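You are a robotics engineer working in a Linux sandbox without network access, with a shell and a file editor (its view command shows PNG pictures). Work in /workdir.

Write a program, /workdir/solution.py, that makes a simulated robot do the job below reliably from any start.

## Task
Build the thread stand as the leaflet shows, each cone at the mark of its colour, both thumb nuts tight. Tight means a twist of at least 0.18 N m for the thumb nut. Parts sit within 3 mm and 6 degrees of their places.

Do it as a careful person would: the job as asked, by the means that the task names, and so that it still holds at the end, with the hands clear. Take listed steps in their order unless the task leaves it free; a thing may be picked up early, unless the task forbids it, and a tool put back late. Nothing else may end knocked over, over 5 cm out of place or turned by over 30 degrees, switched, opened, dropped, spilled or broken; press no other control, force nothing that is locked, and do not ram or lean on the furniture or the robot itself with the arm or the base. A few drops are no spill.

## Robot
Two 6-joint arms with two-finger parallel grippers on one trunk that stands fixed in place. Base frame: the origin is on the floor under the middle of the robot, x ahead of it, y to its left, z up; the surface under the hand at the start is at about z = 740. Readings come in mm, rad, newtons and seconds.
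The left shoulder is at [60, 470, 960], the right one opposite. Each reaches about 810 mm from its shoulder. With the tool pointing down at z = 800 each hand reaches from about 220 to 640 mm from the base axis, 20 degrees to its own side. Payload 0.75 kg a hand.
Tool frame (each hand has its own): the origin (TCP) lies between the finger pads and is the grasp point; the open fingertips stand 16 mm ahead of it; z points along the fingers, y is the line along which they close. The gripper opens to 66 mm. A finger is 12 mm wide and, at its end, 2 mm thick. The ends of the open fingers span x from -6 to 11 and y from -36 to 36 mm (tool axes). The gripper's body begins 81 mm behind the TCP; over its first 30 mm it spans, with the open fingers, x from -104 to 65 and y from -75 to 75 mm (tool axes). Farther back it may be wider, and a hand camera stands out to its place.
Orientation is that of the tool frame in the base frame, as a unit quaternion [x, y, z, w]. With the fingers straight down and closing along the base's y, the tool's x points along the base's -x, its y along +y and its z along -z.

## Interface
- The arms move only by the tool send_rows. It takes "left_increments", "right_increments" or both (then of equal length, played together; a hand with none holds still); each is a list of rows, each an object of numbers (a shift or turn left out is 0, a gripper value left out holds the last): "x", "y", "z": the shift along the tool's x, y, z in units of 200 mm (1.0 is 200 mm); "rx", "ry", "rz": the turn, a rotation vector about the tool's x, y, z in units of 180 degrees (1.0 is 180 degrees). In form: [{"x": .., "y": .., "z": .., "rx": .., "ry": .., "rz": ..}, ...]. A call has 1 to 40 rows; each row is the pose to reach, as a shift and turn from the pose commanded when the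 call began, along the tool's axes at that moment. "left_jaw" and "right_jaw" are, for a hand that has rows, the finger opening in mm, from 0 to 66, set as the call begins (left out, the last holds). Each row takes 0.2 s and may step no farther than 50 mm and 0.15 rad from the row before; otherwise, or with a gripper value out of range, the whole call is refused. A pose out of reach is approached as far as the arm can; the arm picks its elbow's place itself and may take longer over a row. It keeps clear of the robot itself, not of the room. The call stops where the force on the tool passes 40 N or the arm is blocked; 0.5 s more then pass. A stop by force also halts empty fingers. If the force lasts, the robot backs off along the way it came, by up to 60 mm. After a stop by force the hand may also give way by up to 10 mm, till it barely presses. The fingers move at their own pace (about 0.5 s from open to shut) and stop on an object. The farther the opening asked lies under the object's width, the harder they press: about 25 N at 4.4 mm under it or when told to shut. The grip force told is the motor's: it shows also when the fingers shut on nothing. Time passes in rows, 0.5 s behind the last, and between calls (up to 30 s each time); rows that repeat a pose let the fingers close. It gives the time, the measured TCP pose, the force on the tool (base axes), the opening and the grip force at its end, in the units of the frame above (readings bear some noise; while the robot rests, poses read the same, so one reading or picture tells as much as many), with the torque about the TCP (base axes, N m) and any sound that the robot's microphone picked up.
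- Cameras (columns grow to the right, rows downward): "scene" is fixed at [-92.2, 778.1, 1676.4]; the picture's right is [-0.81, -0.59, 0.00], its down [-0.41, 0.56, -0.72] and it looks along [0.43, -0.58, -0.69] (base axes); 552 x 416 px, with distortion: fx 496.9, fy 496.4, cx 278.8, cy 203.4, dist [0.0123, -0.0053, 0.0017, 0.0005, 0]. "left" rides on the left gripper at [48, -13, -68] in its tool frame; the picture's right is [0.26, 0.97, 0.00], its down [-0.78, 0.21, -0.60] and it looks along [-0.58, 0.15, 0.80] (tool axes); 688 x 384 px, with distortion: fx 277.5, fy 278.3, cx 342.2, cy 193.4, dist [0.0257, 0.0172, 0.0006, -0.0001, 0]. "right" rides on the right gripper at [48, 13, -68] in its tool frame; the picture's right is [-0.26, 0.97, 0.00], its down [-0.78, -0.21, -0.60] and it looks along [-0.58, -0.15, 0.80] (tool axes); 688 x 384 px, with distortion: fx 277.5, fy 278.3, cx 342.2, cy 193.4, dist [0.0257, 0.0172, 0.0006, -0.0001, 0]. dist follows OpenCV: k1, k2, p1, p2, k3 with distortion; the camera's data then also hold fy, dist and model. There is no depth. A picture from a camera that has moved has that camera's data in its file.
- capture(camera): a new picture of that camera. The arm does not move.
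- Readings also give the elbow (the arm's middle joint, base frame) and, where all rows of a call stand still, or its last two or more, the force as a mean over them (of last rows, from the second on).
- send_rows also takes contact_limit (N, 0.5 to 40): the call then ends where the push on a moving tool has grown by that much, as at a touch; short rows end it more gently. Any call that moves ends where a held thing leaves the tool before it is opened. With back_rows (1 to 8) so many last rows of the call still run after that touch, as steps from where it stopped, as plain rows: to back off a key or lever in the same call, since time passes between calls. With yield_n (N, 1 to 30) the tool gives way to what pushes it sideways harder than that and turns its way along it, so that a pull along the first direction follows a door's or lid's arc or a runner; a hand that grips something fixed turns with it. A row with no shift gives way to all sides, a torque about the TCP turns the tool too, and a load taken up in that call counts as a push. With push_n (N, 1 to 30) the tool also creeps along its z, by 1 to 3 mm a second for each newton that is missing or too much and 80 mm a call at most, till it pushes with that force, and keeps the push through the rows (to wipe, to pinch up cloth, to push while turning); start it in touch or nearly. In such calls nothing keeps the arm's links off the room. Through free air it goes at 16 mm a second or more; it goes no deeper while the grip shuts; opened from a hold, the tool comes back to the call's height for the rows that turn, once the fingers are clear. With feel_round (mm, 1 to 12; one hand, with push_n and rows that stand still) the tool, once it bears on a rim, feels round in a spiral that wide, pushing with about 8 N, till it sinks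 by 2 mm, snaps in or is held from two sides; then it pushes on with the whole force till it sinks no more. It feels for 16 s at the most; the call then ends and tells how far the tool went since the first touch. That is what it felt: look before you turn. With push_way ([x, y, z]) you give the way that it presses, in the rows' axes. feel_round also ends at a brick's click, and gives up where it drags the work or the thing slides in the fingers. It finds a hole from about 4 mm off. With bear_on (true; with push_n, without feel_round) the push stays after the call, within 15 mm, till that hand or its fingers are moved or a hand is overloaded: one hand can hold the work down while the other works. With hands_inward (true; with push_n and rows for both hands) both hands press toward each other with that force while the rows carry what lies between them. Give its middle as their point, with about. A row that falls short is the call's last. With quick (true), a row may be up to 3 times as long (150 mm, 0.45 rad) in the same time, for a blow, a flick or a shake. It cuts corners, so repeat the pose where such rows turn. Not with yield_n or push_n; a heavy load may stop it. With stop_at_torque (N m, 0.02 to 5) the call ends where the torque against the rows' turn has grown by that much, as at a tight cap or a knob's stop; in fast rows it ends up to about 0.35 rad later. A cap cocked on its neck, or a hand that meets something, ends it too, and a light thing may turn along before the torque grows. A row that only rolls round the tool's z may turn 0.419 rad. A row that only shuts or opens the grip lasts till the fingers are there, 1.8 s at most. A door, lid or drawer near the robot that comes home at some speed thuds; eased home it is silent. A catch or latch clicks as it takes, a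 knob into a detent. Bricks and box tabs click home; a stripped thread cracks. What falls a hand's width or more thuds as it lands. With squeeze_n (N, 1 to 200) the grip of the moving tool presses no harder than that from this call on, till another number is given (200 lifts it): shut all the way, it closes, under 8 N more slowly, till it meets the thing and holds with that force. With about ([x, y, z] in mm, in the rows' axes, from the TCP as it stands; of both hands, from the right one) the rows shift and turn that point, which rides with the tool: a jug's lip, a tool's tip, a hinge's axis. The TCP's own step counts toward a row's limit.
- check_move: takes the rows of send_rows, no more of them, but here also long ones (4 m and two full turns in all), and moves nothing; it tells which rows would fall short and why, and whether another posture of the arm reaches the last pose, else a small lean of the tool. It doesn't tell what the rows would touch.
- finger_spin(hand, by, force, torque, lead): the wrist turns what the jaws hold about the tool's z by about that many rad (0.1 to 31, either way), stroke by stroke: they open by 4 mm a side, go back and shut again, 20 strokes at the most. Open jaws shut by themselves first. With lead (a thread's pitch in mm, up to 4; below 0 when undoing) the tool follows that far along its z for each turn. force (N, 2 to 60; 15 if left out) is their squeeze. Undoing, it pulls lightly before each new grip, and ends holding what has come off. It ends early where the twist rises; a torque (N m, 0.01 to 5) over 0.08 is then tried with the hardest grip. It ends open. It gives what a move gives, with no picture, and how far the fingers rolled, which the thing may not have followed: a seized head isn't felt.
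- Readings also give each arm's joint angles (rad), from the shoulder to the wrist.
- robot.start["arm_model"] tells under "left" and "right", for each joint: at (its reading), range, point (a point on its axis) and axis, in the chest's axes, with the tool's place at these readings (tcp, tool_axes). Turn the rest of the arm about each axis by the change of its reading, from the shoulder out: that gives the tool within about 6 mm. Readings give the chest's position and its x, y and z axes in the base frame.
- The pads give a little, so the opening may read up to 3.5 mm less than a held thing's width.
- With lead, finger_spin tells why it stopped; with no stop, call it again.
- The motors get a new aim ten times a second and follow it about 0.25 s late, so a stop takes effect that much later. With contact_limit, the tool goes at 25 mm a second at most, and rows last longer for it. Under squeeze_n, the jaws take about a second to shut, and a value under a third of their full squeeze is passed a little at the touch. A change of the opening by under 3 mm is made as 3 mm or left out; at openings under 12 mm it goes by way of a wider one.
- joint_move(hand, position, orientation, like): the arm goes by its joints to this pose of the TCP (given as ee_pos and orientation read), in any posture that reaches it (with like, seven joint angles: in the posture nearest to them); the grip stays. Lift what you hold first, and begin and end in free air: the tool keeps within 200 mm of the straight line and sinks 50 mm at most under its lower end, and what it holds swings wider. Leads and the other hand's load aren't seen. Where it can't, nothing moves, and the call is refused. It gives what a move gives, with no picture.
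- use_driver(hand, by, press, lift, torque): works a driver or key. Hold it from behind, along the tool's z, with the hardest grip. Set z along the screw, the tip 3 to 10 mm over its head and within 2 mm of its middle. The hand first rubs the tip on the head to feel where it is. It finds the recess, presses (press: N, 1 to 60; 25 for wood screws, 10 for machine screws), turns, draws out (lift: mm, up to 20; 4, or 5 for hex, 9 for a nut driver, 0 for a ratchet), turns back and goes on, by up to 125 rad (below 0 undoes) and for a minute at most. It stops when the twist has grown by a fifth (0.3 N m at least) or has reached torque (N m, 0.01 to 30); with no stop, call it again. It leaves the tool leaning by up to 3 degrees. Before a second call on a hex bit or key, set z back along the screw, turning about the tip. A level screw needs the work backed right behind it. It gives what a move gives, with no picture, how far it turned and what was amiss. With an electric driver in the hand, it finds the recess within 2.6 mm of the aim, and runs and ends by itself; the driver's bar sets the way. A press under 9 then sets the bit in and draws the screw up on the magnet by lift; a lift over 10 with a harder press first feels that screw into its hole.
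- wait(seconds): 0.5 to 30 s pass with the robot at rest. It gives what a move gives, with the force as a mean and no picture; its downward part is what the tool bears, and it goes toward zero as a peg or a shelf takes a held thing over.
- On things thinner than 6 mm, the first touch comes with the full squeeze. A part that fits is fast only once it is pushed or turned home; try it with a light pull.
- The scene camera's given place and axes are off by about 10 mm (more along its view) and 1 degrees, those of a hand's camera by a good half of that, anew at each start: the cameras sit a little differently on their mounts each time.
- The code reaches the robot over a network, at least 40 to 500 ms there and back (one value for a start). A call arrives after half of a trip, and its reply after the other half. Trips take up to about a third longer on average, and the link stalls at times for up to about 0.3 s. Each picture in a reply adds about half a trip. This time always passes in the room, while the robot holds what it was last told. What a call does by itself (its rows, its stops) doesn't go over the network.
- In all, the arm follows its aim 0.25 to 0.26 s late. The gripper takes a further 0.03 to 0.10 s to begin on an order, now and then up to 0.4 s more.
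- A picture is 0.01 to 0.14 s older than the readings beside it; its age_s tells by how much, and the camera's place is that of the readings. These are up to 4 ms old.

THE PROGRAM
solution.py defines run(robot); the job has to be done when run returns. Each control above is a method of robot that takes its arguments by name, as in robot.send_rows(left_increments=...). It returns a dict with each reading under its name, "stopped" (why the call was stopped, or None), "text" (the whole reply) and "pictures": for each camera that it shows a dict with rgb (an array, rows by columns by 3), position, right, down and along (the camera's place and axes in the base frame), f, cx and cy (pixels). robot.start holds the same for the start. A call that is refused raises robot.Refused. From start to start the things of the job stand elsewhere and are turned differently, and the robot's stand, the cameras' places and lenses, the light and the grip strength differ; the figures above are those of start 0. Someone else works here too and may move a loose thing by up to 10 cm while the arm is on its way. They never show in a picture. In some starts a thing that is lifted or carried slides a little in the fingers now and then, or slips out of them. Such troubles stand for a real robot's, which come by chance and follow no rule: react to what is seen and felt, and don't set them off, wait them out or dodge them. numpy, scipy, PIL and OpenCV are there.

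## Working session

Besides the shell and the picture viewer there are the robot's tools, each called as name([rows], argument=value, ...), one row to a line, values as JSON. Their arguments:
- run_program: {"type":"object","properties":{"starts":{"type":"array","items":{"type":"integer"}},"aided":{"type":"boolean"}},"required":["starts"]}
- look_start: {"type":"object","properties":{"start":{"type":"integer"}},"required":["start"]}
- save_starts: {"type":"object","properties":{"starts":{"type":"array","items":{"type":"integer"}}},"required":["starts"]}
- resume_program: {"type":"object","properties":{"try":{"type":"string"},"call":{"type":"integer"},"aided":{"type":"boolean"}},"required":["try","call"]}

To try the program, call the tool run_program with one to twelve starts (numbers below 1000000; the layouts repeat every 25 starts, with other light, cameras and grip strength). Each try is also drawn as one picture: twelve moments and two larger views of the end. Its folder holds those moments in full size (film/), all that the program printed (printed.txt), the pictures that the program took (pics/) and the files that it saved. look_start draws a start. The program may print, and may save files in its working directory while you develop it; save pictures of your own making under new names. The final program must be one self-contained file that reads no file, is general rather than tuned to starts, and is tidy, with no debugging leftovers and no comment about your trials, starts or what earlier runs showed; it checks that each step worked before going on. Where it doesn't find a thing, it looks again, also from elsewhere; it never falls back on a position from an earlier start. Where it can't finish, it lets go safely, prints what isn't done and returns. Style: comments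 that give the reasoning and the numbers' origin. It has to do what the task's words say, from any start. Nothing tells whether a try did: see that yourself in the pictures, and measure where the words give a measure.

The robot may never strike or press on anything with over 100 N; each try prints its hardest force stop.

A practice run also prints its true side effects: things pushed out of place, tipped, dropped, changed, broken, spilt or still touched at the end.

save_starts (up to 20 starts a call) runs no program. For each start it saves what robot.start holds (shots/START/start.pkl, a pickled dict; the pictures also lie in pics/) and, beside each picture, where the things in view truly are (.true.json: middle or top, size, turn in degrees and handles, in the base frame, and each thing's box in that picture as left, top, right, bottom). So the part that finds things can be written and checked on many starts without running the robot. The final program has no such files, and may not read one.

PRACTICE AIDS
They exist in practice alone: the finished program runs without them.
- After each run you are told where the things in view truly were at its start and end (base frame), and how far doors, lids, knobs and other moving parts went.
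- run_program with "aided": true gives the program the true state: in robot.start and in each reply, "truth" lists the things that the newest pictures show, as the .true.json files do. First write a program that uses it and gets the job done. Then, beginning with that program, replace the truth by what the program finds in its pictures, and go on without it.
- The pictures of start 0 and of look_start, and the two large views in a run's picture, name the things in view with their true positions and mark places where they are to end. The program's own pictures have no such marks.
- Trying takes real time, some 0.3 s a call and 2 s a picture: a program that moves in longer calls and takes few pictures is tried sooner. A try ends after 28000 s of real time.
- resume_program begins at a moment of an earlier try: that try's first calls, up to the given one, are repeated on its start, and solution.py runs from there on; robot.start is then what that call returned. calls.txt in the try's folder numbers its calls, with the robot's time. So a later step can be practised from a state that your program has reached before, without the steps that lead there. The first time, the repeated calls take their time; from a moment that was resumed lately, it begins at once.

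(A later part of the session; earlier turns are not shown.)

```bash
cd /workdir; cat src/f_world.py
```

```text
# ----------------------------------------------------------------------------
# The parts, and keeping track of them with the hands' cameras.
# ----------------------------------------------------------------------------

class Kind:
    """What the parts of one kind share.  turns: how many turns about z leave it the
    same.  patch: the colour, height and half sizes (or radius) by which it is found."""

    def __init__(self, name, count, shape, turns, patch=None):
        self.name, self.count, self.shape, self.patch = name, count, shape, patch
        self.turns = standing(0, 0, 0, np.arange(turns) * 2 * np.pi / turns)
        self.round = turns == ROUND
        self.hulls = shape.hulls()
        points = np.vstack(self.hulls + [edge[0] for edge in shape.parts])
        self.outline = points[np.unique(np.round(points / 16), axis=0, return_index=True)[1]]
        self.radius, self.low, self.high = np.hypot(points[:, 0], points[:, 1]).max(), points.min(0), points.max(0)

    def level(self, shift):
        """The covariance of such a part that stands level and may be this far off."""
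        return spread(shift, 0.05, 0.03, 0 if self.round else shift / max(self.radius, 30) / DEG)


ROUND = 24      # a round part is tried in steps of 15 degrees
FOOT = Kind("foot", 1, foot_shape(), 1, ("white", PLATE_TOP, 58, 205))
CONE = Kind("cone", 3, cone_shape(), ROUND, ("green", 8, 42))
RACK = Kind("post rack", 1, rack_shape(), 2, ("dark", 12, 52, 22))
POST = Kind("post", 2, post_shape(), 4)
BAR = Kind("bar", 1, bar_shape(), 2, ("white", REST_TOP + BAR_TOP, 12, 202))
RESTS = Kind("bar rest", 1, rests_shape(), 2)
DISH = Kind("dish", 3, dish_shape(), ROUND, ("white", 7, 53))
HOLDER = Kind("holder", 3, holder_shape(), ROUND, ("dark", 15, 14))
NUT = Kind("thumb nut", 2, nut_shape(), ROUND, ("dark", 12, 13.5))
LEAFLET = Kind("leaflet", 1, leaflet_shape(), 1)
SURROUNDINGS = surroundings_shape()

# Parts are searched for on the whole bench between its front edge and the wall.
CELL = 3.0
BENCH_X, BENCH_Y = np.meshgrid(np.arange(215, 830, CELL), np.arange(-430, 650, CELL), indexing="ij")
# A part in view has 0.6 to 1 of its edges found, clutter about 0.2, and a nut taken for a holder 0.5.
UNSEEN, SEEN, SURE = 0.27, 0.42, 0.62
FINGER_NOISE = np.diag([1.2, 0.6, 1.8, 0.016, 0.016, 0.016]) ** 2      # their rounded edges are vague
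POST_PLAY = spread(0.5, 0.2, 0.7, 1.5)                                  # in a slot or socket
LIFT, RACK_LIFT = 25.0, 40.0
# The colour marks on the foot's front: the middle line of each, and their height.
MARKS, MARK_HEIGHT = [polyline([(-58, y - 14, 9.3), (-58, y + 14, 9.3)], 8) for y in SPINDLES], 8.0
# Points all over the work place, from the leaflet's lower edge.
WORK_PLACE = np.array(list(itertools.product(np.arange(BENCH_FRONT + 25, 100, 35), np.arange(-420, 480, 35), [12])))


class Part(Frame):
    def __init__(self, belief, kind):
        super().__init__(belief, None, np.eye(4), spread())
        self.kind, self.lost, self.place = kind, True, None
        self.slack = spread()       # how it may move unnoticed where it now is
        self.lift = 0.0             # how far it has to go straight up to be free
        self.colours = []           # views of its coloured spots: number, size in the picture, colour

    def rest(self, parent, local, covariance, slack, lift):
        if self.place:
            self.place.part, self.place.done, self.place = None, False, None
        self.put(parent, local, covariance)
        self.slack, self.lift, self.lost = slack, lift, False

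    def stand(self, T, covariance):
        self.rest(None, T, covariance, self.kind.level(3.0), LIFT)

    def colour(self, spot=0):
        """The median of the three largest views of a spot; None if it has not been seen."""
        views = sorted((view for view in self.colours if view[0] == spot), key=lambda view: view[1])[-3:]
        return np.median([view[2] for view in views], 0) if views else None


class Shot:
    """A picture of one hand's camera, with the state of the arms at that time."""

    def __init__(self, arm, q, other, view):
        self.arm, self.q, self.gap, self.view = arm, q, arm.gap, view
        self.other_arm = other.spheres(other.q, other.gap)
        self.fits, self.missed = {}, []

    def mask_fingers(self):
        covered, g = np.zeros_like(self.view.clear), self.gap / 2
        corners = np.array([(-1.8, g, 16), (8.1, g, 16), (8.1, g + 1.9, 16), (15.6, g + 19, -23),
                            (16.6, g + 60, -24), (-32, g + 90, -60), (-32, g + 8, -66), (-1.8, g, 16)])
        for way in (1, -1):
            uv = self.view.pixels(apply(inverse(self.arm.camera.local), polyline(corners * (1, way, 1), 12)))
            cv2.fillPoly(covered, [np.clip(uv, -3000, 3000).round().astype(np.int32)], 1)
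        self.view.clear = 1 - cv2.dilate(covered, np.ones((9, 9), np.uint8))

    @property
    def camera(self):
        return self.arm.tool(self.q) @ self.arm.camera.local

    def expect(self, frame):
        """A frame's pose as the camera has it, its twist for each error of the filter,
        and the covariances of that twist: by the readings' noise alone, and in all."""
        tool = self.arm.locate(self.q)
        (camera, own), (T, J) = self.arm.camera.locate(tool), tool if frame is self.arm else frame.locate()
        T = inverse(camera) @ T
        H = J - adjoint(inverse(T)) @ own
        carry = adjoint(inverse(self.arm.camera.local @ T))
        noise = FINGER_NOISE if frame is self.arm else carry @ READING_NOISE @ carry.T * (not frame.rides_on(self.arm))
        return T, H, noise, H @ frame.belief.covariance @ H.T + noise

    def absorb(self, frame, fit):
        T, H, noise, _ = self.expect(frame)
        frame.belief.update(H, fit.information, fit.pull_from(T), noise)
        self.fits[frame] = fit

    def hidden(self, points, parts):
        """Whether these parts or the other arm hide points given in the camera's frame."""
        camera = self.camera
        centres, radii = apply(inverse(camera), self.other_arm[0]), self.other_arm[1]
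        ahead = unit(points) @ centres.T
        along = np.clip(ahead, 0, np.linalg.norm(points, axis=1)[:, None])
        hidden = ((centres * centres).sum(1) - along * (2 * ahead - along) < radii ** 2).any(1)
        for part in parts:
            back = inverse(part.pose) @ camera
            hidden |= part.kind.shape.hides(back[:3, 3], apply(back, points), 0.8)
        return hidden

    def plain(self, points, parts):
        """Whether these points of the room are in plain view."""
        points = apply(inverse(self.camera), points)
        return (points[:, 2] > 30) & self.view.shows(self.view.pixels(points)) & ~self.hidden(points, parts)

    def measure(self, kind, T, covariance, parts):
        """Fits a kind of part near T (camera frame), where these parts don't hide it."""
        fit = self.view.fit(kind.shape, T, covariance, lambda points: self.hidden(points, parts))
        return fit if fit and fit.amount >= 5 else None

    def likeness(self, colour, parts):
        """For each pixel: how much it has this colour, judged against the wooden top
        (so whatever the light), and whether it is clear of the fingers and these parts."""
        rgb = self.view.rgb
        red, green, blue = rgb[::4, ::4].reshape(-1, 3).T + 1
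        wooden = (abs(blue / red - 0.53) < 0.19) & (abs(green / red - 0.77) < 0.15) & (red > 60)
        wood = np.median(np.c_[red, green, blue][wooden], 0) if wooden.sum() > 50 else (180, 145, 100)
        red, green, blue = np.moveaxis(rgb / wood, -1, 0)
        score = {"white": np.minimum((blue - 1.2) / 0.3, (red - 0.8) / 0.2), "green": (green - 1.5 * red) / 0.2,
                 "dark": (0.58 - np.maximum(red, green)) / 0.2}[colour]
        clear, back = self.view.clear.copy(), inverse(self.camera)
        for points in (apply(back @ part.pose, hull) for part in parts for hull in part.kind.hulls):
            if points[:, 2].min() > 10:
                uv = np.clip(self.view.pixels(points), -3000, 3000).round().astype(np.int32)
                cv2.fillConvexPoly(clear, cv2.convexHull(uv), 0)
        return np.clip(score, 0, 1).astype(np.float32) * clear, clear.astype(np.float32)


def patches(shots, kind, parts, bench, count):
    """The likeliest poses of a kind on the bench, by its colour patch in these shots.
    Each shot is laid on the plane of the patch, where all views of it coincide."""
    colour, level, *size = kind.patch
    plane = np.dstack([BENCH_X, BENCH_Y, np.full_like(BENCH_X, TABLE_Z + level)])
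    total, views = np.zeros((2, *BENCH_X.shape), np.float32)
    for shot in shots:
        points = apply(inverse(shot.camera), plane)
        uv = np.where(points[..., 2:] > 30, shot.view.pixels(points), -9).clip(-9, 1e4).astype(np.float32)
        score, clear = (cv2.remap(image, uv, None, cv2.INTER_LINEAR) for image in shot.likeness(colour, parts))
        total, views = total + score, views + clear
    maps = total / np.maximum(views, 1), np.minimum(views, 1)
    half = int((np.linalg.norm(size) + 20) / CELL)
    offsets = np.dstack(np.mgrid[-half:half + 1, -half:half + 1]) * CELL
    yaws = DEG * (np.zeros(1) if kind.round else np.arange(-90, 90, 8) if kind is RACK else np.arange(-42, 43, 1.5))
    ratings = np.zeros((len(yaws), *BENCH_X.shape), np.float32)
    for rating, yaw in zip(ratings, yaws):
        x, y = np.moveaxis(np.abs(offsets @ turn(2, yaw)[:2, :2]), -1, 0)
        beyond = np.hypot(x, y) - size[0] if kind.round else np.maximum(x - size[0], y - size[1])
        for sign, mask in ((1, beyond < 0), (-1, (beyond > 6) & (beyond < 18))):      # the patch, a band round it
            kernel = (mask / mask.sum()).astype(np.float32)
            amount, shown = (cv2.filter2D(m, -1, kernel, borderType=cv2.BORDER_CONSTANT) for m in maps)
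            rating += sign * amount / np.maximum(shown, 0.4)
    points = apply(inverse(bench), plane.reshape(-1, 3))
    free = ((SURROUNDINGS.distance(points) > 0) & (points[:, 0] > BENCH_FRONT + 12)).reshape(BENCH_X.shape)
    rating, best, poses = ratings.max(0) * free, ratings.argmax(0), []
    while len(poses) < count and rating.max() > 0.3:
        cell = np.unravel_index(rating.argmax(), rating.shape)
        poses.append(standing(BENCH_X[cell], BENCH_Y[cell], TABLE_Z + REST_TOP * (kind is BAR), yaws[best[cell]]))
        rating[np.hypot(BENCH_X - BENCH_X[cell], BENCH_Y - BENCH_Y[cell]) < 1.8 * min(size)] = 0
    return poses


class World:
    """Both arms and all parts.  A part is lost until a picture has shown it."""

    def __init__(self, robot):
        self.belief = Belief()
        self.left, self.right = self.arms = [Arm(robot, side, self.belief) for side in ("left", "right")]
        self.parts = [Part(self.belief, kind) for kind in (FOOT, CONE, RACK, POST, BAR, RESTS, DISH, HOLDER, NUT, LEAFLET)
                      for _ in range(kind.count)]
        self.foot, self.rack, self.bar, self.rests, self.leaflet = (
            self.of(kind)[0] for kind in (FOOT, RACK, BAR, RESTS, LEAFLET))
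        self.leaflet.stand(standing(650, 105, TABLE_Z), spread(60))     # at the back of the work place
        self.probe = Frame(self.belief, None, np.eye(4), spread())      # stands in for a part being tried
        self.open_view = {}                                             # each camera's view past open fingers
        self.odds = np.ones(len(WORK_PLACE))                            # of finding a lost part at each point

    def other(self, arm):
        return self.right if arm is self.left else self.left

    def of(self, kind):
        return [part for part in self.parts if part.kind is kind]

    def lost(self):
        return [part for part in self.parts if part.lost]

    def known(self, but=()):
        return [part for part in self.parts if not any(part.rides_on(other) for other in [*self.lost(), *but])]

    def shoot(self, arm, fingers=False):
        shot = Shot(arm, arm.q, self.other(arm), View(arm.robot.capture(camera=arm.side)["pictures"][arm.side]))
        if fingers:         # they tell how the camera sits on the hand
            T, _, _, covariance = shot.expect(arm)
            fit = shot.view.fit(fingers_shape(shot.gap), T, covariance)
            if fit and fit.support > 0.55:
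                shot.absorb(arm, fit)
        shot.mask_fingers()
        self.open_view.setdefault(arm, shot.view)
        return shot

    def match(self, shot, part):
        """Whether the shot shows the part about where it is believed; None if it can't tell."""
        T, _, _, tight = shot.expect(part)
        others = [other for other in self.known() if other is not part]
        fit = shot.measure(part.kind, T, tight + part.slack / 25, others)
        if fit is None:
            return None
        slack = part.slack
        # A held part may have slid far, and along a post most edges still fit then.
        for wider, good in ((slack, 0.85), (6 * slack, 0.8)) if part is shot.arm.load else ((slack, 0.6),):
            wide = fit.support < good and shot.measure(part.kind, T, tight + wider, others)
            if wide and wide.support > fit.support + 0.08:
                fit, slack = wide, wider
        if fit.support < SEEN:
            return False if fit.support < UNSEEN and fit.amount > 9 else None
        if fit.evidence(T, tight + slack) > fit.evidence(T, tight) + 2:        # it has moved
            part.loosen(slack)
        shot.absorb(part, fit)
        self.note_colours(shot, part, others)
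        return True

    def note_colours(self, shot, part, others):
        """Notes the colour of a cone's thread, or of each mark on the foot's front."""
        T = shot.expect(part)[0]
        eye = inverse(T)[:3, 3]
        if part.kind is FOOT:
            spots, across = MARKS, MARK_HEIGHT * UP
        elif part.kind is CONE:
            out = unit(eye * (1, 1, 0))
            spots, across = [23.4 * out + polyline([55 * UP, 115 * UP], 8)], 20 * np.cross(UP, out)
        else:
            return
        for number, spot in enumerate(spots):
            uv = shot.view.pixels(apply(T, spot))
            sides = np.array([uv[-1] - uv[0], shot.view.pixels(apply(T, spot[4] + across)) - uv[4]])
            size = abs(np.linalg.det(sides)) / np.linalg.norm(sides, axis=1).max()      # its narrow side, in px
            clear = shot.plain(apply(part.pose, spot), others) & ~part.kind.shape.hides(eye, spot, -0.4)
            if size > 6.5 and clear.sum() > 5:      # narrower, it takes on the colours beside it
                part.colours.append((number, size, np.median(shot.view.colours(uv[clear]), 0) * shot.view.gain))

    def confirm(self, shots, kind, T, covariance):
        """How well the shots bear out a part near T, with the best shot and its fit."""
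        self.probe.put(None, T, covariance)
        others, fits = [part for part in self.known() if kind is not FOOT or part is not self.foot], []
        for shot in shots:
            seen, _, _, wide = shot.expect(self.probe)
            fits.append((shot, shot.measure(kind, seen, wide, others)))
        fits = [(shot, fit) for shot, fit in fits if fit]
        if not fits:
            return 0, None, None
        support = np.average([fit.support for _, fit in fits], weights=[fit.amount for _, fit in fits])
        return support, *max(fits, key=lambda pair: (pair[1].support - UNSEEN) * pair[1].amount)

    def anchor(self, shot):
        """An arm's first pictures may be centimetres off.  The foot, found in one by its
        colour, ties that arm to the other."""
        for T in patches([shot], FOOT, [], self.leaflet.pose, 1):
            support, _, fit = self.confirm([shot], FOOT, T, FOOT.level(5))
            if support > SEEN and fit.amount > 25:
                if self.foot.lost:
                    self.foot.stand(T, FOOT.level(40))
                shot.absorb(self.foot, fit)
                return True
        return False

    def find(self, shots):
        """Searches the shots for all lost parts, the large ones first: they hide the rest."""
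        for kinds in ([FOOT], [CONE], [RACK], [POST], [BAR], [DISH], [HOLDER, NUT]):
            lost = [part for part in self.lost() if part.kind in kinds]
            if not lost or kinds == [POST] and self.rack.lost:
                continue
            if kinds == [POST]:
                poses, covariance = [self.rack.pose @ pose((x, 0, RACK_FLOOR)) for x in RACK_SLOTS], 3 * POST_PLAY
            else:
                poses = patches(shots, kinds[0], self.known(), self.leaflet.pose, len(lost) + 2)
                covariance = kinds[0].level(5)
            trials = [max(((*self.confirm(shots, kind, T, covariance), kind, T) for kind in kinds),
                          key=lambda trial: trial[0]) for T in poses]
            trials = [trial for trial in trials if trial[0] > (SURE if NUT in kinds else SEEN)]
            for _, best, fit, kind, T in sorted(trials, key=lambda trial: (UNSEEN - trial[0]) * trial[2].amount ** 0.5):
                part = next((part for part in lost if part.lost and part.kind is kind), None)
                rivals = [other for other in self.known() if other.kind in kinds]
                if part and all(np.linalg.norm((other.pose - T)[:3, 3]) > 1.5 * kind.radius for other in rivals):
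                    self.restore(part, T)
                    best.absorb(part, fit)
                    for shot in shots:
                        if shot is not best:
                            self.match(shot, part)
        for shot in shots if self.lost() else []:
            points = apply(self.leaflet.pose, WORK_PLACE)
            near = np.linalg.norm(points - shot.camera[:3, 3], axis=1) < 450
            self.odds[near & shot.plain(points, self.known())] *= 0.3

    def lose(self, part):
        """A part that has gone is most likely within 10 cm of where it was."""
        part.stand(part.pose, spread())
        part.lost = True
        away = np.linalg.norm((apply(self.leaflet.pose, WORK_PLACE) - part.pose[:3, 3])[:, :2], axis=1)
        self.odds = np.maximum(self.odds, 1 + 30 * np.exp(-(away / 110) ** 2))

    def restore(self, part, T):
        part.stand(T, part.kind.level(20))
        if part.kind is CONE:
            part.colours = []
        if part.kind is POST:
            part.rest(self.rack, inverse(self.rack.pose) @ T, POST_PLAY, POST_PLAY, RACK_LIFT)
        if part.kind is BAR:
            self.rests.stand(raised(T, -REST_TOP), spread())

    def refilter(self, shots):
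        """The first updates were made about poses that were far off.  This forgets what
        they taught, starts from where they led, and takes in all the shots anew."""
        for shot in shots:
            for part in self.known([self.rests]):
                self.match(shot, part)
        for frame in self.belief.frames:
            frame.put(frame.parent, frame.local, frame.prior)
        for shot in shots:
            for frame, fit in list(shot.fits.items()):
                shot.absorb(frame, fit)

    def look(self, arm):
        """Takes a picture and refines all that it shows.  A loose part that has gone from
        its place is lost, unless the same picture shows where it now is."""
        shot = self.shoot(arm)
        parts = sorted(self.known([self.rests]), key=lambda part: not part.rides_on(arm))
        shot.missed = [part for part in parts if self.match(shot, part) is False]
        for part in shot.missed:
            if part.parent in (None, self.rack) and part is not self.leaflet and part in self.known():
                self.lose(part)
        self.find([shot])
        return shot
```

```bash
cd /workdir; cat src/e_arm.py src/g_plan.py
```

```text
# ----------------------------------------------------------------------------
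# One arm: where its tool truly is, and how to get it to a pose.
# ----------------------------------------------------------------------------

class Trouble(Exception):
    """A step did not work; the job may try it again."""


# The true tool follows the readings to 0.3 mm once the shoulder's place, the
# joints' zeros and the camera's mount are known.  Their spreads follow the task's
# figures: some millimetres and 2 to 6 degrees, and a good half of 10 mm and 1 degree.
SHOULDER_SPREAD = spread(6, 3, 0.4)
ZERO_SPREAD = np.diag([0.015, 0.010, 0.012, 0.035, 0.035, 0.030]) ** 2
MOUNT_SPREAD = spread(3.5, 6.5, 0.6, 0.8)
READING_NOISE = spread(0.2, 0.2, 0.06, 0.06)

# A joint rests off its command by its sag, give or take its friction (rad).  Both grow with
# the lever at which the arm's weight acts on it (mm); the figures are fitted to free moves.
SAG = np.array([0, 6.8, 3.5, 15, 15, 0]) * 1e-5
FRICTION = np.array([3, 10, 6, 4, 4, 4]) * 1e-3
LOAD_FRICTION = np.array([0, 2.8, 0, 0, 0, 0]) * 1e-5

FULL_GAP = 66.0
TAP = 9.0       # the arm gives by about 2 N a mm, so a tap that meets a rim presses with under 20 N


class Arm(Frame):
    """The tool's frame.  Its six errors in the filter are the joints' zeros."""

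    def __init__(self, robot, side, belief):
        self.robot, self.side = robot, side
        self.shoulder = pose(np.add(robot.start["chest position"], robot.start["arm_model"][side]["point"][1]))
        super().__init__(belief, Frame(belief, None, self.shoulder, SHOULDER_SPREAD), None, ZERO_SPREAD)
        self.zeros = np.zeros(6)
        self.read(robot.start)
        picture = robot.start["pictures"][side]
        axes = Rotation.from_matrix(np.array([picture[axis] for axis in ("right", "down", "along")]).T)
        mount = inverse(self.shoulder @ forward(self.q)) @ pose(picture["position"], axes.as_matrix())
        self.camera = Frame(belief, self, mount, MOUNT_SPREAD)
        self.aim, self.aim_known = self.q, False    # the commanded joint angles
        self.extra_lag = np.zeros((2, 6))           # what this arm's own moves add to those figures
        self.pressed = False                        # whether the last move may have ended against something
        self.load, self.held_gap = None, 0.0        # the part in the fingers, and their gap on it
        self.opening, self.way_out = FULL_GAP, None     # after a setback: how far to open, where to take the TCP

    def correct(self, step):
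        self.zeros = self.zeros + step

    def locate(self, q=None):
        q = (self.q if q is None else q) + self.zeros
        shoulder, J = self.parent.locate()
        J = adjoint(inverse(forward(q))) @ J
        J[:, self.block] += jacobian(q)
        return shoulder @ forward(q), J

    @property
    def pose(self):
        return self.tool(self.q)

    def tool(self, q):
        """The true tool poses at these joint readings."""
        return self.parent.pose @ forward(q + self.zeros)

    def joints(self, T):
        """The joint readings at which the tool truly is at these poses."""
        return joints_for(inverse(self.parent.pose) @ T) - self.zeros

    def spheres(self, q, gap, loaded=False):
        """Centres (..., n, 3) and radii of the spheres that fill the arm, and its load too."""
        elbow, wrist, tool = link_poses(q + self.zeros)
        hand = hand_spheres(gap)
        if loaded and self.load:
            hand = np.vstack([hand, np.insert(apply(self.load.local, self.load.kind.outline), 3, 2.0, 1)])
        links = np.moveaxis(polyline([elbow / 2, elbow, (elbow + wrist) / 2, wrist], 4), 0, -2)
        centres = np.concatenate([apply(tool, hand[:, :3]), links], -2)
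        return apply(self.parent.pose, centres), np.r_[hand[:, 3], polyline([[45], [55], [35], [35]], 4)[:, 0]]

    def read(self, reply):
        reading = {key[len(self.side) + 1:]: value for key, value in reply.items() if key.startswith(self.side)}
        T = pose(reading["ee_pos"], Rotation.from_quat(reading["orientation"]).as_matrix())
        self.q = joints_for(inverse(self.shoulder) @ T)
        self.gap, self.grip_force = reading["finger_gap"], reading["gripper_force"]
        self.force, self.torque = np.array(reading["wrist_force"]), np.array(reading["wrist_torque"])

    def lags(self, q):
        """How far the joints rest off their commands at q: after turning forward, and back."""
        elbow, wrist, tool = link_poses(q + 1e-4 * np.eye(7, 6, -1))
        height = 0.35 * elbow[:, 2] + 0.45 * wrist[:, 2] + 0.2 * tool[:, 2, 3]      # of the centre of mass
        lever = (height[0] - height[1:]) / 1e-4
        return np.sort(SAG * lever + np.outer((-1, 1), FRICTION + LOAD_FRICTION * np.abs(lever)) + self.extra_lag, 0)

    def find_aim(self):
        """Rows count from the commanded pose, which a reading does not tell.  At the
        start and after a stop, a joint move to about the present pose fixes it."""
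        if not self.aim_known:
            self.aim = np.clip(self.q - self.lags(self.q).mean(0), JOINT_LOW, JOINT_HIGH)
            T = self.shoulder @ forward(self.aim)
            self.read(self.robot.joint_move(hand=self.side, position=T[:3, 3].tolist(),
                                            orientation=Rotation.from_matrix(T[:3, :3]).as_quat().tolist()))
            self.aim_known = True

    def send(self, aims, **options):
        """Commands these joint angles row by row."""
        rows = []
        for before, after in zip([self.aim, *aims], aims):     # a row may take 50 mm and 0.15 rad
            step = untwist(inverse(forward(before)) @ forward(after))
            count = int(max(np.linalg.norm(step[:3]) / 46, np.linalg.norm(step[3:]) / 0.14)) + 1
            rows += list(np.linspace(before, after, count + 1)[1:])
        while rows:
            back = inverse(forward(self.aim))
            steps = np.array([untwist(back @ forward(q)) for q in rows[:40]])
            count = max(1, np.logical_and.accumulate(np.linalg.norm(steps[:, 3:], axis=1) < 2.8).sum())
            steps = steps[:count] / np.repeat([200, np.pi], 3)
            options[self.side + "_increments"] = [dict(zip(("x", "y", "z", "rx", "ry", "rz"), step))
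                                                  for step in steps.tolist()]
            reply = self.robot.send_rows(**options)
            self.read(reply)
            self.aim, rows = rows[count - 1], rows[count:]
            if reply["stopped"]:
                self.aim_known = False
                raise Trouble(f"the {self.side} arm was stopped: {reply['stopped']}")

    def dropped(self):
        """Shut fingers close further when their load is gone."""
        return self.load is not None and self.gap < self.held_gap - 4

    def follow(self, path, free=True, hold=0):
        """Moves the joints along a path, one row a point.  Each joint's command leads
        it by its friction.  A move that may touch something teaches nothing of that."""
        self.find_aim()
        last, run, aims = self.q, np.zeros(6), []
        low, high = self.lags(last)
        lag = np.clip(last - self.aim, low, high)
        strain, beyond = lag - (low + high) / 2, (last - self.aim - lag) * (not self.pressed)
        for q in path:
            low, high = self.lags(q)
            strain = np.clip(strain - 12 * (q - last), (low - high) / 2, (high - low) / 2)     # it turns round at once
            beyond = beyond * np.exp(-np.abs(q - last) / 0.03)
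            run = np.clip(run + q - last, -0.025, 0.025)
            aims.append(np.clip(q - (low + high) / 2 - strain - beyond, JOINT_LOW - 0.05, JOINT_HIGH))
            last = q
        self.loosen(np.eye(6) * 3e-7 * np.abs(last - self.q).max())     # what the calibration leaves out
        self.pressed = not free
        self.send(aims + aims[-1:] * hold)
        if self.dropped():
            raise Trouble(f"the {self.load.kind.name} slipped out of the fingers")
        if free:
            surprise = np.clip(self.q - self.aim - self.lags(self.q), -0.012, 0.012)
            self.extra_lag += 0.3 * surprise * np.array([run > 0.02, run < -0.02])

    def line(self, goal, step):
        """Joint angles along the straight way to a pose, step mm apart at most."""
        start = self.pose
        way = untwist(inverse(start) @ goal)
        count = int(max(np.linalg.norm(way[:3]), 200 * np.linalg.norm(way[3:])) / step) + 1
        path = self.joints(np.array([start @ twist(way * k / count) for k in range(1, count + 1)]))
        if not in_range(path, -0.03).all() or np.abs(np.diff([self.q, *path], axis=0)).max() > 1:
            raise Trouble(f"the {self.side} arm cannot go straight to {goal[:3, 3].round()}")
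        return path

    def glide(self, goal, step=8.0, **options):
        self.follow(self.line(goal, step), **options)

    def miss(self, goal, point):
        """How far a point of the tool is from its place at the goal, in the room's axes."""
        return apply(self.pose, point) - apply(goal, point)

    def settle(self, goal, point, within):
        """Goes to a pose, and again if friction has kept a point of the tool too far from it."""
        for _ in range(4):
            self.glide(goal, 4, hold=1)
            if np.linalg.norm(self.miss(goal, point)) < within:
                break

    def tap(self, goal, point, within):
        """Brings a point of the tool down through its place at the goal, from TAP mm above to TAP mm
        below if nothing stops it.  Gives how far beside that place it passed.  Elbow and wrist move
        in jerks of 1 to 3 mm, so they are trimmed by trial first; then only the shoulder turns."""
        q = self.joints(goal)
        levers = (apply(self.tool(q + 1e-4 * np.eye(6)), [point])[:, 0] - apply(self.tool(q), point)) / 1e-4
        down = np.eye(6)[1] / -levers[1, 2]         # the joints' turn that lowers the point by 1 mm,
        sink = down @ levers                        # and the way that it goes then
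        self.glide(self.tool(q - TAP * down), 4, hold=1)
        for tries in itertools.count():
            miss = self.miss(goal, point)
            beside = (miss + miss[2] * sink)[:2]
            if np.linalg.norm(beside) < within * (1 + tries / 8) and miss[2] > 2 or tries == 8:
                break
            joints, step = [0, 1, 2 if tries % 2 else 4], np.zeros(6)
            step[joints] = np.linalg.solve(levers[joints].T, -miss - TAP * sink)
            step[1] *= abs(step[1] / down[1]) > 4   # the height of hovering hardly matters
            self.follow([self.q + step], hold=1)
        self.follow(self.q + np.outer(np.linspace(0, miss[2] + TAP, 8)[1:], down), free=False)
        return beside

    def set_jaw(self, gap):
        """Opens the fingers, or shuts them (0), and waits for them."""
        self.find_aim()
        self.opening = gap or self.opening
        self.send([self.aim] * 2, **{self.side + "_jaw": float(gap)})
# ----------------------------------------------------------------------------
# Planning: grips, free spots, places to look from, and ways between them.
# ----------------------------------------------------------------------------

class Hold:
    """How a kind is gripped: across this width, at one of these heights on its axis and
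    with one of these leans (degrees, the best first), reach mm short of the fingertips."""

    def __init__(self, width, opening, reach, heights, leans, azimuth=0.0):
        self.width, self.opening = width, opening
        self.pinch = np.array([3.2, 0.0, 16 - reach])       # the pads' middle line is at x = 3.2
        choices = list(itertools.product(heights, leans))
        self.grips = np.array([pose(height * UP, leaning(azimuth, lean * DEG)) @ pose(-self.pinch)
                               for height, lean in choices])
        self.costs = np.array([abs(height - heights[0]) / 25 + abs(lean - leans[0]) / 10 for height, lean in choices])


# The hand's rail is 67 mm behind the TCP, so over a spindle the hand has to lean.
HOLDS = {DISH: Hold(21, 44, 6, [13], [30, 25, 35, 40, 45, 50]),
         HOLDER: Hold(28, 46, 6, [10], [25, 10, 15, 20, 30, 35, 40, 45, 50]),
         POST: Hold(16, 40, 12, [165, 150, 180], [35, 25, 40, 45, 50, 55, 60]),
         CONE: Hold(46.8, 66, 12, [125], [30, 20, 40, 50]),
         BAR: Hold(24, 44, 7, [4], [10, 0, 20, 30], azimuth=np.pi / 2),
         NUT: Hold(27.4, 44, 5, [12], [0, 10, 20, 30, 35, 40, 45, 50])}

APPROACH = 55.0         # the hand comes and goes along its fingers, this far
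NARROW, AMPLE = 4.0, 14.0       # the least clearance at a grip, and what is as good as any
JOINT_MM = np.array([450, 450, 350, 120, 150, 80])      # about how far a radian of each joint moves the hand


class Move:
    """A part's way to a goal: by which arm, with which tool pose in the part's frame."""

    def __init__(self, score, arm, part, grip, goal):
        self.score, self.arm, self.part, self.grip, self.goal = score, arm, part, grip, goal


def best_of(moves):
    return max((move for move in moves if move and move.score > -np.inf), key=lambda move: move.score, default=None)


class Planner(World):
    def __init__(self, robot):
        super().__init__(robot)
        self.random = np.random.default_rng(0)
        self.setbacks = 0       # since the last step was done; each makes the choices more random

    def distance(self, points, reach, but=()):
        """From points (n x 3) to the nearest thing; parts count only within reach."""
        free = SURROUNDINGS.distance(apply(inverse(self.leaflet.pose), points))
        for part in self.parts:
            if part not in but and not (part.lost and part.parent is None):
                local = apply(inverse(part.pose), points)
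                near = ((local > part.kind.low - reach) & (local < part.kind.high + reach)).all(1)
                if near.any():
                    free[near] = np.minimum(free[near], part.kind.shape.distance(local[near]))
        return free

    def clearance(self, arm, q, gap, but=(), travelling=False):
        """The arm's least distance to anything, for joint angles (..., 6).  On the
        way its load counts too, and so do the other arm and parts that may be anywhere."""
        centres, radii = arm.spheres(q, gap, travelling)
        points, radii = centres.reshape(-1, 3), np.broadcast_to(radii, centres.shape[:-1]).ravel()
        free = self.distance(points, 70, [*but, arm.load]) - radii
        if travelling:
            other = self.other(arm)
            others, sizes = other.spheres(other.q, other.gap)
            free = np.minimum(free, (cdist(points, others) - sizes).min(1) - radii - 15)
            if self.lost():     # going lower than their tops is possible, but dear
                top = TABLE_Z + max(part.kind.high[2] for part in self.lost())
                free = np.minimum(free, np.maximum(points[:, 2] - radii - top, 15))
        else:
            free[radii == 0] *= 3       # the fingertips are placed by sight, and need less room
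        return free.reshape(centres.shape[:-1]).min(-1)

    def rate(self, arm, kind, stands, grips, rise, but=()):
        """For parts standing at these poses (n) and these grips (m): the score of the best
        of the part's turns, and that turned grip.  The hand has to come in along its
        fingers and go up by rise, with room and well within its joints' ranges."""
        turned = kind.turns @ grips[:, None]
        T = stands[:, None, None] @ turned
        scores = np.where(in_range(arm.joints(T), 0.04), 0.0, -np.inf)
        for index in np.array_split(np.flatnonzero(scores == 0), 1 + (scores == 0).sum() // 300):
            at = T.reshape(-1, 4, 4)[index]
            q = arm.joints(np.array([at, backed(at, APPROACH / 2), backed(at, APPROACH),
                                     raised(at, rise / 2), raised(at, rise + 12)]))
            room = np.full(len(at), -np.inf)
            possible = in_range(q, 0.04).all(0)
            if possible.any():
                room[possible] = self.clearance(arm, q[:, possible], HOLDS[kind].opening, but).min(0)
            strain = (12 * np.maximum(0.6 - q[..., 2], 0) + 12 * np.maximum(0.45 - q[..., 4], 0)
                      + 1.5 * np.abs(q[..., 3]) + 0.7 * np.abs(q[..., 5])).max(0)
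            scores.flat[index] = np.where(room > NARROW, np.minimum(room, AMPLE) - strain, -np.inf)
        scores -= self.random.uniform(0, 1.5 * min(self.setbacks, 4), scores.shape)
        return scores.max(-1), turned[np.arange(len(grips)), scores.argmax(-1)]

    def ways_to_hold(self, arm, part, T, rise, but=()):
        """The score and the grip for each way to hold the part at one pose."""
        hold = HOLDS[part.kind]
        scores, grips = self.rate(arm, part.kind, T[None], hold.grips, rise, but)
        return scores[0] - hold.costs, grips[0]

    def link(self, arm, part, scores, stands, rise, but=()):
        """Given the scores of the ways to hold at one end of a move: for each of these
        poses at its other end, the best score of the whole move and that way's number."""
        hold, usable = HOLDS[part.kind], np.flatnonzero(scores > -np.inf)
        if not len(usable) or not len(stands):
            return np.full(len(stands), -np.inf), np.zeros(len(stands), int)
        there = self.rate(arm, part.kind, stands, hold.grips[usable], rise, [part, *but])[0] - hold.costs[usable]
        both = 0.8 * np.minimum(there, scores[usable]) + 0.1 * (there + scores[usable])
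        return both.max(1), usable[both.argmax(1)]

    def moves(self, part, stands, rise, arms=None):
        """For each of these poses, the best single move that takes the part there."""
        found = []
        for arm in arms or self.arms:
            picks, grips = self.ways_to_hold(arm, part, part.pose, part.lift)
            found.append([Move(score, arm, part, grips[way], stand)
                          for score, way, stand in zip(*self.link(arm, part, picks, stands, rise), stands)])
        return [best_of(options) for options in zip(*found)]

    @contextlib.contextmanager
    def supposing(self, poses):
        """Plans as if the parts in this dict stood at the poses given for them."""
        real = {part: (part.parent, part.local) for part in poses}
        for part, T in poses.items():
            part.parent, part.local = None, T
        yield
        for part in poses:
            part.parent, part.local = real[part]

    def spots(self, part, arms, count=70):
        """Some of the free places on the bench, within reach of one arm out of each of these lists."""
        x, y = np.meshgrid(np.arange(BENCH_FRONT + 10 + 0.6 * part.kind.radius, -20, 10), np.arange(-370, 400, 10.0))
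        points = apply(self.leaflet.pose, np.c_[x.ravel(), y.ravel(), np.zeros(x.size)])
        for choice in arms:
            points = points[np.any([np.linalg.norm(points - arm.shoulder[:3, 3], axis=1) < 760 for arm in choice]
                                   + [np.zeros(len(points), bool)], 0)]
        rim = part.kind.radius * turn(2, np.arange(16) * np.pi / 8)[:, :, 0]
        body = np.vstack([rim, rim / 2, (0, 0, 0)]) + 13 * UP
        room = self.distance((points[:, None] + body).reshape(-1, 3), 30, [part]).reshape(-1, len(body)).min(1)
        return pose(self.random.permutation(points[room > 9])[:count])

    def relays(self, part, place, meanwhile=()):
        """Moves to free spots from which the part can go on to its place, by another
        grip or the other hand, once other parts stand as the dict meanwhile has them."""
        takers = [arm for arm in self.arms if self.ways_to_hold(arm, part, part.pose, part.lift)[0].max() > -np.inf]
        with self.supposing(dict(meanwhile)):
            ways = {arm: self.ways_to_hold(arm, part, place.pose, place.rise, [part])[0] for arm in self.arms}
        givers = [arm for arm in ways if ways[arm].max() > -np.inf]
        spots = self.spots(part, [takers, givers])
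        if not len(spots):
            return []
        with self.supposing(dict(meanwhile)):
            onward = np.max([self.link(arm, part, ways[arm], spots, LIFT)[0] for arm in givers], 0)
        moves = self.moves(part, spots[onward > -np.inf], LIFT, takers)
        for move, score in zip(moves, onward[onward > -np.inf]):
            if move:
                move.score = min(move.score, score)
        return [move for move in moves if move]

    def vantage(self, arm, points, distance, slant):
        """A free tool pose whose camera has most of these points in plain view, from about
        this far, looking about slant degrees off the vertical.  None if there is none."""
        count, mount = 1500, arm.camera.local
        R = leaning(self.random.uniform(-np.pi, np.pi, count), self.random.normal(slant - 33, 9, count) * DEG)
        way = unit(R @ mount[:3, :3] @ (0, -0.2, 1) + self.random.normal(0, 0.2, (count, 3)))
        T = pose(np.mean(points, 0) - distance * way - R @ mount[:3, 3], R)
        q = arm.joints(T)
        usable = np.flatnonzero(in_range(q, 0.12) & (np.abs(q[:, 3]) < 1.2))[:150]
        usable = usable[self.clearance(arm, q[usable], FULL_GAP, travelling=True) > 22] if len(usable) else usable
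        fringe = (np.asarray(points)[:, None] + 0.06 * distance * np.vstack([np.eye(3)[:2], -np.eye(3)[:2], [0, 0, 0]])).reshape(-1, 3)
        scores = [Shot(arm, q[k], self.other(arm), self.open_view[arm]).plain(fringe, self.known()).mean()
                  - abs(np.arccos(-way[k, 2]) / DEG - slant) / 150 - np.abs(q[k] - arm.q).max() / 30 for k in usable]
        return T[usable[np.argmax(scores)]] if len(usable) and max(scores) > 0.15 else None

    def stepping_stones(self, arm, goal, count=900):
        """Joint angles between which a way from the arm to the goal may lead: random ones,
        mostly higher and nearer the shoulder, and those straight up or back from either end."""
        T = arm.tool(arm.q + np.clip(self.random.uniform(-0.25, 1.25, (count, 1)), 0, 1) * (goal - arm.q))
        scale, home = self.random.uniform(15, 150, (count, 1)), unit((arm.shoulder - T)[:, :3, 3] * (1, 1, 0))
        T = shifted(T, scale * (0.8 * self.random.standard_normal((count, 3)) + 0.5 * home + UP))
        T[:, :3, :3] = turn(2, self.random.normal(0, scale[:, 0] / 300)) @ T[:, :3, :3]
        steps = np.array([20, 45, 80, 130, 200.0])
        q = arm.joints(np.vstack([away(arm.tool(end), steps) for away in (raised, backed) for end in (arm.q, goal)] + [T]))
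        return q[in_range(q, 0.05)][:400]

    def route(self, arm, goal):
        """Joint angles row by row from the arm to the goal.  A lazy roadmap: the cheapest way
        over the stones is checked, and costs more the closer it passes to anything."""
        nodes = np.vstack([arm.q, goal, self.stepping_stones(arm, goal)])
        room = self.clearance(arm, nodes, arm.gap, travelling=True)
        nodes, room = (a[(room > 14) | (np.arange(len(room)) < 2)] for a in (nodes, room))
        lengths, roomy, checked = cdist(nodes * JOINT_MM, nodes * JOINT_MM), np.clip(room, 10, 90), {}
        costs = lengths + 60 + lengths ** 2 / (roomy + roomy[:, None])      # until checked, long tight legs are suspect

        def along(a, b):
            return np.linspace(nodes[a], nodes[b], int(lengths[a, b] / 10) + 2)

        def check(a, b):
            free = self.clearance(arm, along(a, b), arm.gap, travelling=True)
            gone = np.linspace(0, lengths[a, b], len(free))
            floor = np.minimum(11, np.minimum(room[a] + 0.15 * gone, room[b] + 0.15 * gone[::-1]) - 1.5)
            costs[a, b] = costs[b, a] = (np.inf if (free < floor).any()
                                         else lengths[a, b] + 60 + 1.5 * np.maximum(32 - free, 0).sum())
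            checked[a, b], checked[b, a] = free, free[::-1]

        for tries in range(300):
            total, before = dijkstra(costs, indices=0, return_predecessors=True)
            if total[1] == np.inf:
                break
            way = [1]
            while way[0]:
                way.insert(0, before[way[0]])
            legs = list(zip(way, way[1:]))
            if all(leg in checked for leg in legs):
                if all(leg in checked for leg in itertools.combinations(way, 2)):
                    return np.vstack([paced(along(a, b), lengths[a, b], checked[a, b]) for a, b in legs])
                legs = itertools.combinations(way, 2)       # a free way: now try its short cuts
            for leg in set(legs) - set(checked):
                check(*leg)
        raise Trouble(f"the {arm.side} arm finds no free way")


def paced(line, length, room):
    """Rows along a straight line of joint angles: slower where there is little room,
    and starting and ending gently, since the arm lags and would cut the corner."""
    marks, done, rows = np.linspace(0, length, len(line)), 0.0, []
    while done < length:
        near = room[np.abs(marks - done - 15) < 45].min()
        done += min(np.clip(near, 12, 42), 12 + 0.8 * done, 6 + 0.55 * (length - done))
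        rows.append(line[0] + (line[-1] - line[0]) * min(done / length, 1))
    return np.array(rows + [line[-1]])
```

```bash
cd /workdir; cat src/h_handle.py
```

```text
# ----------------------------------------------------------------------------
# Handling: looking round, picking, carrying, fitting and screwing parts.
# ----------------------------------------------------------------------------

# Tool poses (x, y, z, azimuth, lean), higher than any part, whose pictures cover the work place.
SURVEY = {"left": [(300, 200, 1080, 0, 5), (420, 140, 1060, 10, 10), (440, 420, 1070, -10, 15),
                   (270, 450, 1080, -25, 0)],
          "right": [(400, -100, 1040, 45, 15), (270, -40, 1080, 10, 0), (400, -220, 1050, 10, 12),
                    (270, -260, 1060, 15, 0)]}
PARKED = {"left": (250, 560, 1060, 0, 5), "right": (250, -400, 1040, 0, 5)}

# In the fingers, about the point of the pinch: how well a part sits, and how it may slip.
GRIP_SPREAD = np.diag([0.5, 0.3, 0.5, 0.4 * DEG, 1.0 * DEG, 0.5 * DEG]) ** 2
GRIP_SLACK = np.diag([3.0, 0.4, 3.0, 1.0 * DEG, 6.0 * DEG, 1.0 * DEG]) ** 2
# On its place: how a part may be off by its play, or by not being quite down.
PLAY = {DISH: spread(0.5, 2, 1), HOLDER: spread(0.5, 2, 1), POST: POST_PLAY + spread(0, 2),
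        CONE: spread(1.5, 2, 1), BAR: spread(2, 2, 0.4, 0.4), NUT: spread(0.7, 2, 1)}

# The twist read on a free nut is the wrist's friction, up to 0.07 N m with a noise of 0.025.
# Once the nut bears on the bar it grows by about 0.6 N m a radian; 0.18 is asked for.
BEARING, TIGHT = 0.13, 0.33
TURN_STEP = 0.11
PITCH, MOST_TURNS = 1.0, 11         # an M6 thread; the nut has under 7 mm to go


def tool_at(x, y, z, azimuth, lean):
    return pose((x, y, z), leaning(azimuth * DEG, lean * DEG))


class Place:
    """Where a part belongs, on a parent or on the bench (None).  The part goes on from rise mm
    higher up, finds its way in from catch mm off, and comes to rest short mm too high."""

    def __init__(self, name, kind, parent, local, rise=0.0, catch=1.0, short=0.0):
        self.name, self.kind, self.parent, self.local = name, kind, parent, local
        self.rise, self.catch, self.short = rise, catch, short
        self.part, self.done, self.faults = None, False, 0

    @property
    def pose(self):
        return self.parent.pose @ self.local if self.parent else self.local

    def gates(self, arm):
        """The points of the part that have to find their way in, one after the other.  Each
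        comes with a function: the part's pose as that point enters, aimed an offset beside."""
        return [(np.zeros(3), lambda offset: shifted(self.pose, (*offset, self.rise)))] if self.rise else []


class Hunt:
    """Where to try next for a hole that is believed at offset 0: each try that
    meets the rim makes the offsets within catch of it less likely."""

    def __init__(self, catch):
        self.catch = catch
        self.offsets = np.dstack(np.mgrid[-14:15, -14:15]).reshape(-1, 2) * catch / 3
        self.odds = (1 + (self.offsets ** 2).sum(1) / catch ** 2 / 3) ** -2.5

    def caught(self, offsets):
        return np.exp(-(cdist(offsets, self.offsets) / self.catch) ** 4)

    def best(self):
        return self.offsets[np.argmax(self.caught(self.offsets) @ self.odds)]

    def failed(self, offsets):
        self.odds *= 1 - 0.85 * self.caught(offsets).mean(0)


class Handler(Planner):
    def travel(self, arm, T):
        arm.find_aim()
        arm.follow(self.route(arm, arm.joints(T)))

    def park(self, arm):
        T = tool_at(*PARKED[arm.side])
        if np.linalg.norm((arm.pose - T)[:3, 3]) > 40:
            self.travel(arm, T)

    def by_nearness(self, point):
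        return sorted(self.arms, key=lambda arm: np.linalg.norm(arm.shoulder[:3, 3] - point))

    def inspect(self, points, distance, slant, arms=None):
        """Goes to look at these points with the first arm that has a view of them.  Gives the shot, or None."""
        for arm in arms or self.by_nearness(np.mean(points, 0)):
            self.park(self.other(arm))
            T = self.vantage(arm, points, distance, slant)
            if T is not None:
                self.travel(arm, T)
                if arm.gap < FULL_GAP - 3 and not arm.load:
                    arm.set_jaw(FULL_GAP)
                return self.look(arm)
        return None

    def survey(self):
        """Finds the parts, and with them where each arm truly is.  A second survey looks from other places."""
        shots = []
        self.park(self.right)
        for arm in self.arms:
            for place in SURVEY[arm.side]:
                other = self.random.uniform(-1, 1, 5) * (40, 50, 0, 25, 5) * min(self.setbacks, 1)
                self.travel(arm, tool_at(*place + other))
                shots.append(self.shoot(arm, fingers=True))
            self.park(arm)
            if not any(self.anchor(shot) for shot in shots if shot.arm is arm):
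                raise Trouble(f"the {arm.side} camera does not show the foot")
        for shot in shots:
            self.match(shot, self.foot)
            self.match(shot, self.leaflet)
        self.find(shots)
        self.refilter(shots)

    def seek(self):
        """Takes a few looks for lost parts, each where they are likeliest by then."""
        points = apply(self.leaflet.pose, WORK_PLACE)
        near = cdist(points, points) < 90
        for _ in range(4):
            if self.lost():
                patch = near[np.argmax(near @ self.odds)]
                self.inspect(points[patch], 290, self.random.uniform(15, 45))
                self.odds[patch] *= 0.6

    def pick(self, move):
        arm, part, hold, planned = move.arm, move.part, HOLDS[move.part.kind], move.part.pose

        def tool(distance):
            return backed(part.pose @ move.grip, distance)

        def still_there():
            shot = self.look(arm)
            if part not in self.known() or np.linalg.norm((part.pose - planned)[:3, 3]) > 8:
                raise Trouble(f"the {part.kind.name} has been moved")
            return part in shot.fits

        self.park(self.other(arm))
        if arm.gap > hold.opening + 3:
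            arm.set_jaw(hold.opening)
        far = arm.joints(tool(APPROACH + 90))       # a first look, before the hand is among the things
        if in_range(far, 0.05) and self.clearance(arm, far, arm.gap, travelling=True) > 15:
            self.travel(arm, tool(APPROACH + 90))
            still_there()
        self.travel(arm, tool(APPROACH))
        if arm.gap < hold.opening - 3:
            arm.set_jaw(hold.opening)
        seen = still_there()
        arm.way_out = arm.pose[:3, 3]
        arm.glide(tool(APPROACH / 3))
        if not (still_there() or seen):
            self.lose(part)
            raise Trouble(f"the {part.kind.name} is not in view")
        arm.glide(tool(5), 4)
        arm.settle(tool(0), hold.pinch, 1.8)
        self.grip(arm, part)
        # The pads centre the part and set it parallel to themselves.
        pinch, lift = pose(hold.pinch), raised(arm.pose, part.lift)
        off = untwist(inverse(arm.pose @ pinch) @ part.pose @ move.grip @ pinch) * (1, 0, 1, 0, 1, 0)
        carry = adjoint(move.grip @ pinch)
        part.rest(arm, pinch @ twist(off) @ inverse(move.grip @ pinch),
                  carry @ GRIP_SPREAD @ carry.T, carry @ GRIP_SLACK @ carry.T, 0)
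        arm.load, arm.held_gap, arm.way_out = part, arm.gap, lift[:3, 3]
        arm.glide(lift, 5, free=False)
        arm.way_out = None
        self.look(arm)

    def grip(self, arm, part):
        arm.set_jaw(0)
        if not -4 < arm.gap - HOLDS[part.kind].width < 2:       # the pads give by up to 3.5 mm
            raise Trouble(f"the fingers missed the {part.kind.name}")

    def face(self, arm, place):
        """Of the turns about its axis that leave the load the same, takes the best for this place as its own."""
        part = arm.load
        scores, grips = self.rate(arm, part.kind, place.pose[None], inverse(part.local)[None], place.rise)
        if scores[0, 0] == -np.inf:
            raise Trouble(f"the {part.kind.name} cannot be set down as it is held")
        turned = grips[0, 0] @ part.local
        part.rename(inverse(turned))
        part.slack = adjoint(turned) @ part.slack @ adjoint(turned).T

    def put(self, arm, place):
        part, planned, offset = arm.load, place.pose, (0, 0)

        def tool(height):
            return shifted(place.pose, (*offset, height)) @ inverse(part.local)

        def off_place():
            return (part.pose - place.pose)[:3, 3]

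        self.face(arm, place)
        self.travel(arm, tool(place.rise + 22))
        self.look(arm)
        if place.parent and (place.parent not in self.known() or np.linalg.norm((place.pose - planned)[:3, 3]) > 8):
            raise Trouble(f"the {place.parent.kind.name} has been moved")
        arm.way_out = tool(place.rise + 22)[:3, 3]
        for hole, entry in place.gates(arm):
            self.thread(arm, hole, entry, place.catch)
        if place.rise and place.catch < 2:      # a snug part shows where its pin truly is
            offset = off_place()[:2]
        height, last = off_place()[2], place.short + 4
        for height in np.linspace(height, last, int(np.ceil((height - last) / 25)) + 1)[1:] if height > last else []:
            arm.glide(tool(height), 5, free=False)
        for press in (1.5, 4.0, 7.0):
            arm.glide(tool(place.short - press), 2.5, free=False)
            self.look(arm)
            highest = (apply(part.pose, part.kind.outline) - apply(place.pose, part.kind.outline))[:, 2].max()
            if highest < place.short + 3.5:
                return self.release(arm, place)
        raise Trouble(f"the {part.kind.name} does not go down")

    def thread(self, arm, hole, entry, catch):
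        """Taps until this point of the load has gone in by half the depth of a tap."""
        part, hunt = arm.load, Hunt(catch)
        for _ in range(12):
            offset = hunt.best()
            beside = arm.tap(entry(offset) @ inverse(part.local), apply(part.local, hole), 0.4 * catch)
            self.look(arm)
            off = apply(part.pose, hole) - apply(entry((0, 0)), hole)
            if off[2] < -TAP / 2:
                return
            hunt.failed([offset + beside, off[:2]])
            arm.glide(raised(arm.pose, TAP - off[2]), 4, free=False)
            self.look(arm)
        raise Trouble(f"the {part.kind.name} does not go on")

    def release(self, arm, place):
        part, way_out = arm.load, backed(arm.pose, APPROACH)
        self.seat(part, place)
        arm.load, arm.way_out = None, way_out[:3, 3]
        arm.set_jaw(arm.opening)
        arm.glide(way_out, 7)
        arm.way_out = None
        self.look(arm)

    def seat(self, part, place):
        """Takes a part that has left the fingers to be on this place, till pictures tell better."""
        if place.parent is None:
            part.stand(standing(*part.pose[:2, 3], place.pose[2, 3], yaw_of(part.pose)), part.kind.level(2))
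        else:
            local, play = inverse(place.parent.pose) @ raised(place.pose, place.short), PLAY[part.kind]
            part.rest(place.parent, local, play / 2, play, place.rise + 16)
            part.place, place.part = place, part
            self.foot.loosen(FOOT.level(0.5))

    def stroke(self, arm, nut):
        """Tool poses about a nut's foot for one clockwise stroke.  The fingers point straight down
        if the arm reaches that far; else they lean, and the whole hand swings round the nut."""
        angles = np.arange(20, -21, -1) * TURN_STEP
        azimuth = np.arctan2(*(nut.pose - arm.shoulder)[1::-1, 3])
        for lean in np.array([0, 15, 20, 25, 30, 35, 40]) * DEG:
            grips = pose((13 + 5 * np.sin(lean)) * UP, leaning(azimuth + angles, lean)) @ pose(-11 * UP)
            q = arm.joints(np.array([shifted(grips, nut.pose[:3, 3] + height * UP) for height in (-7, 0, 45)]))
            good = (in_range(q, 0.05) & (np.abs(q[..., 3]) < 1.1)).all(0)
            good &= self.clearance(arm, q[1], HOLDS[NUT].opening, [nut]) > NARROW
            within = np.abs(angles) < np.abs(angles[~good]).min(initial=np.inf)
            if within.sum() * TURN_STEP > 1.6:
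                return grips[within]
        raise Trouble(f"the {arm.side} arm cannot turn the {nut.kind.name}")

    def tighten(self, nut):
        """Screws a nut down stroke by stroke, till the twist shows that it is tight."""
        arm = self.by_nearness(nut.pose[:3, 3])[0]
        grips, twists, turned = self.stroke(arm, nut), [0.0] * 8, 0.0

        def tools(height=0.0):
            return shifted(grips, nut.pose[:3, 3] + height * UP)

        def tight():        # a weak grip may slip at a lower twist, which has to last then
            return np.mean(twists[-2:]) > TIGHT or np.median(twists[-8:]) > TIGHT - 0.07

        self.park(self.other(arm))
        self.travel(arm, tools(40)[0])
        arm.set_jaw(HOLDS[NUT].opening)
        if nut not in self.look(arm).fits:
            raise Trouble(f"the {nut.kind.name} is not in view")
        arm.way_out, done = arm.pose[:3, 3], 0
        arm.glide(tools(4)[0], 6)
        while not tight() and turned < 2 * np.pi * MOST_TURNS:
            if done:
                arm.follow(arm.joints(tools(2))[done::-1])
            self.look(arm)
            arm.settle(tools()[0], 11 * UP, 2.0)
            self.grip(arm, nut)
            path, done = arm.joints(tools()) - arm.joints(tools()[0]) + arm.q, 0
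            while done < len(path) - 1 and not tight():
                rows = path[done + 1:][:4 if max(twists[-2:]) < BEARING else 1]
                arm.follow(rows, free=False)
                twists.append(arm.torque[2])
                done += len(rows)
            arm.way_out = tools(40)[done][:3, 3]
            arm.set_jaw(arm.opening)
            turned += done * TURN_STEP
            nut.local = raised(nut.local, -PITCH * done * TURN_STEP / (2 * np.pi))
            nut.loosen(spread(0.2, 0.5))
        arm.glide(tools(40)[done], 6)
        arm.way_out = None
        if not tight():
            raise Trouble(f"the {nut.kind.name} does not get tight")
```

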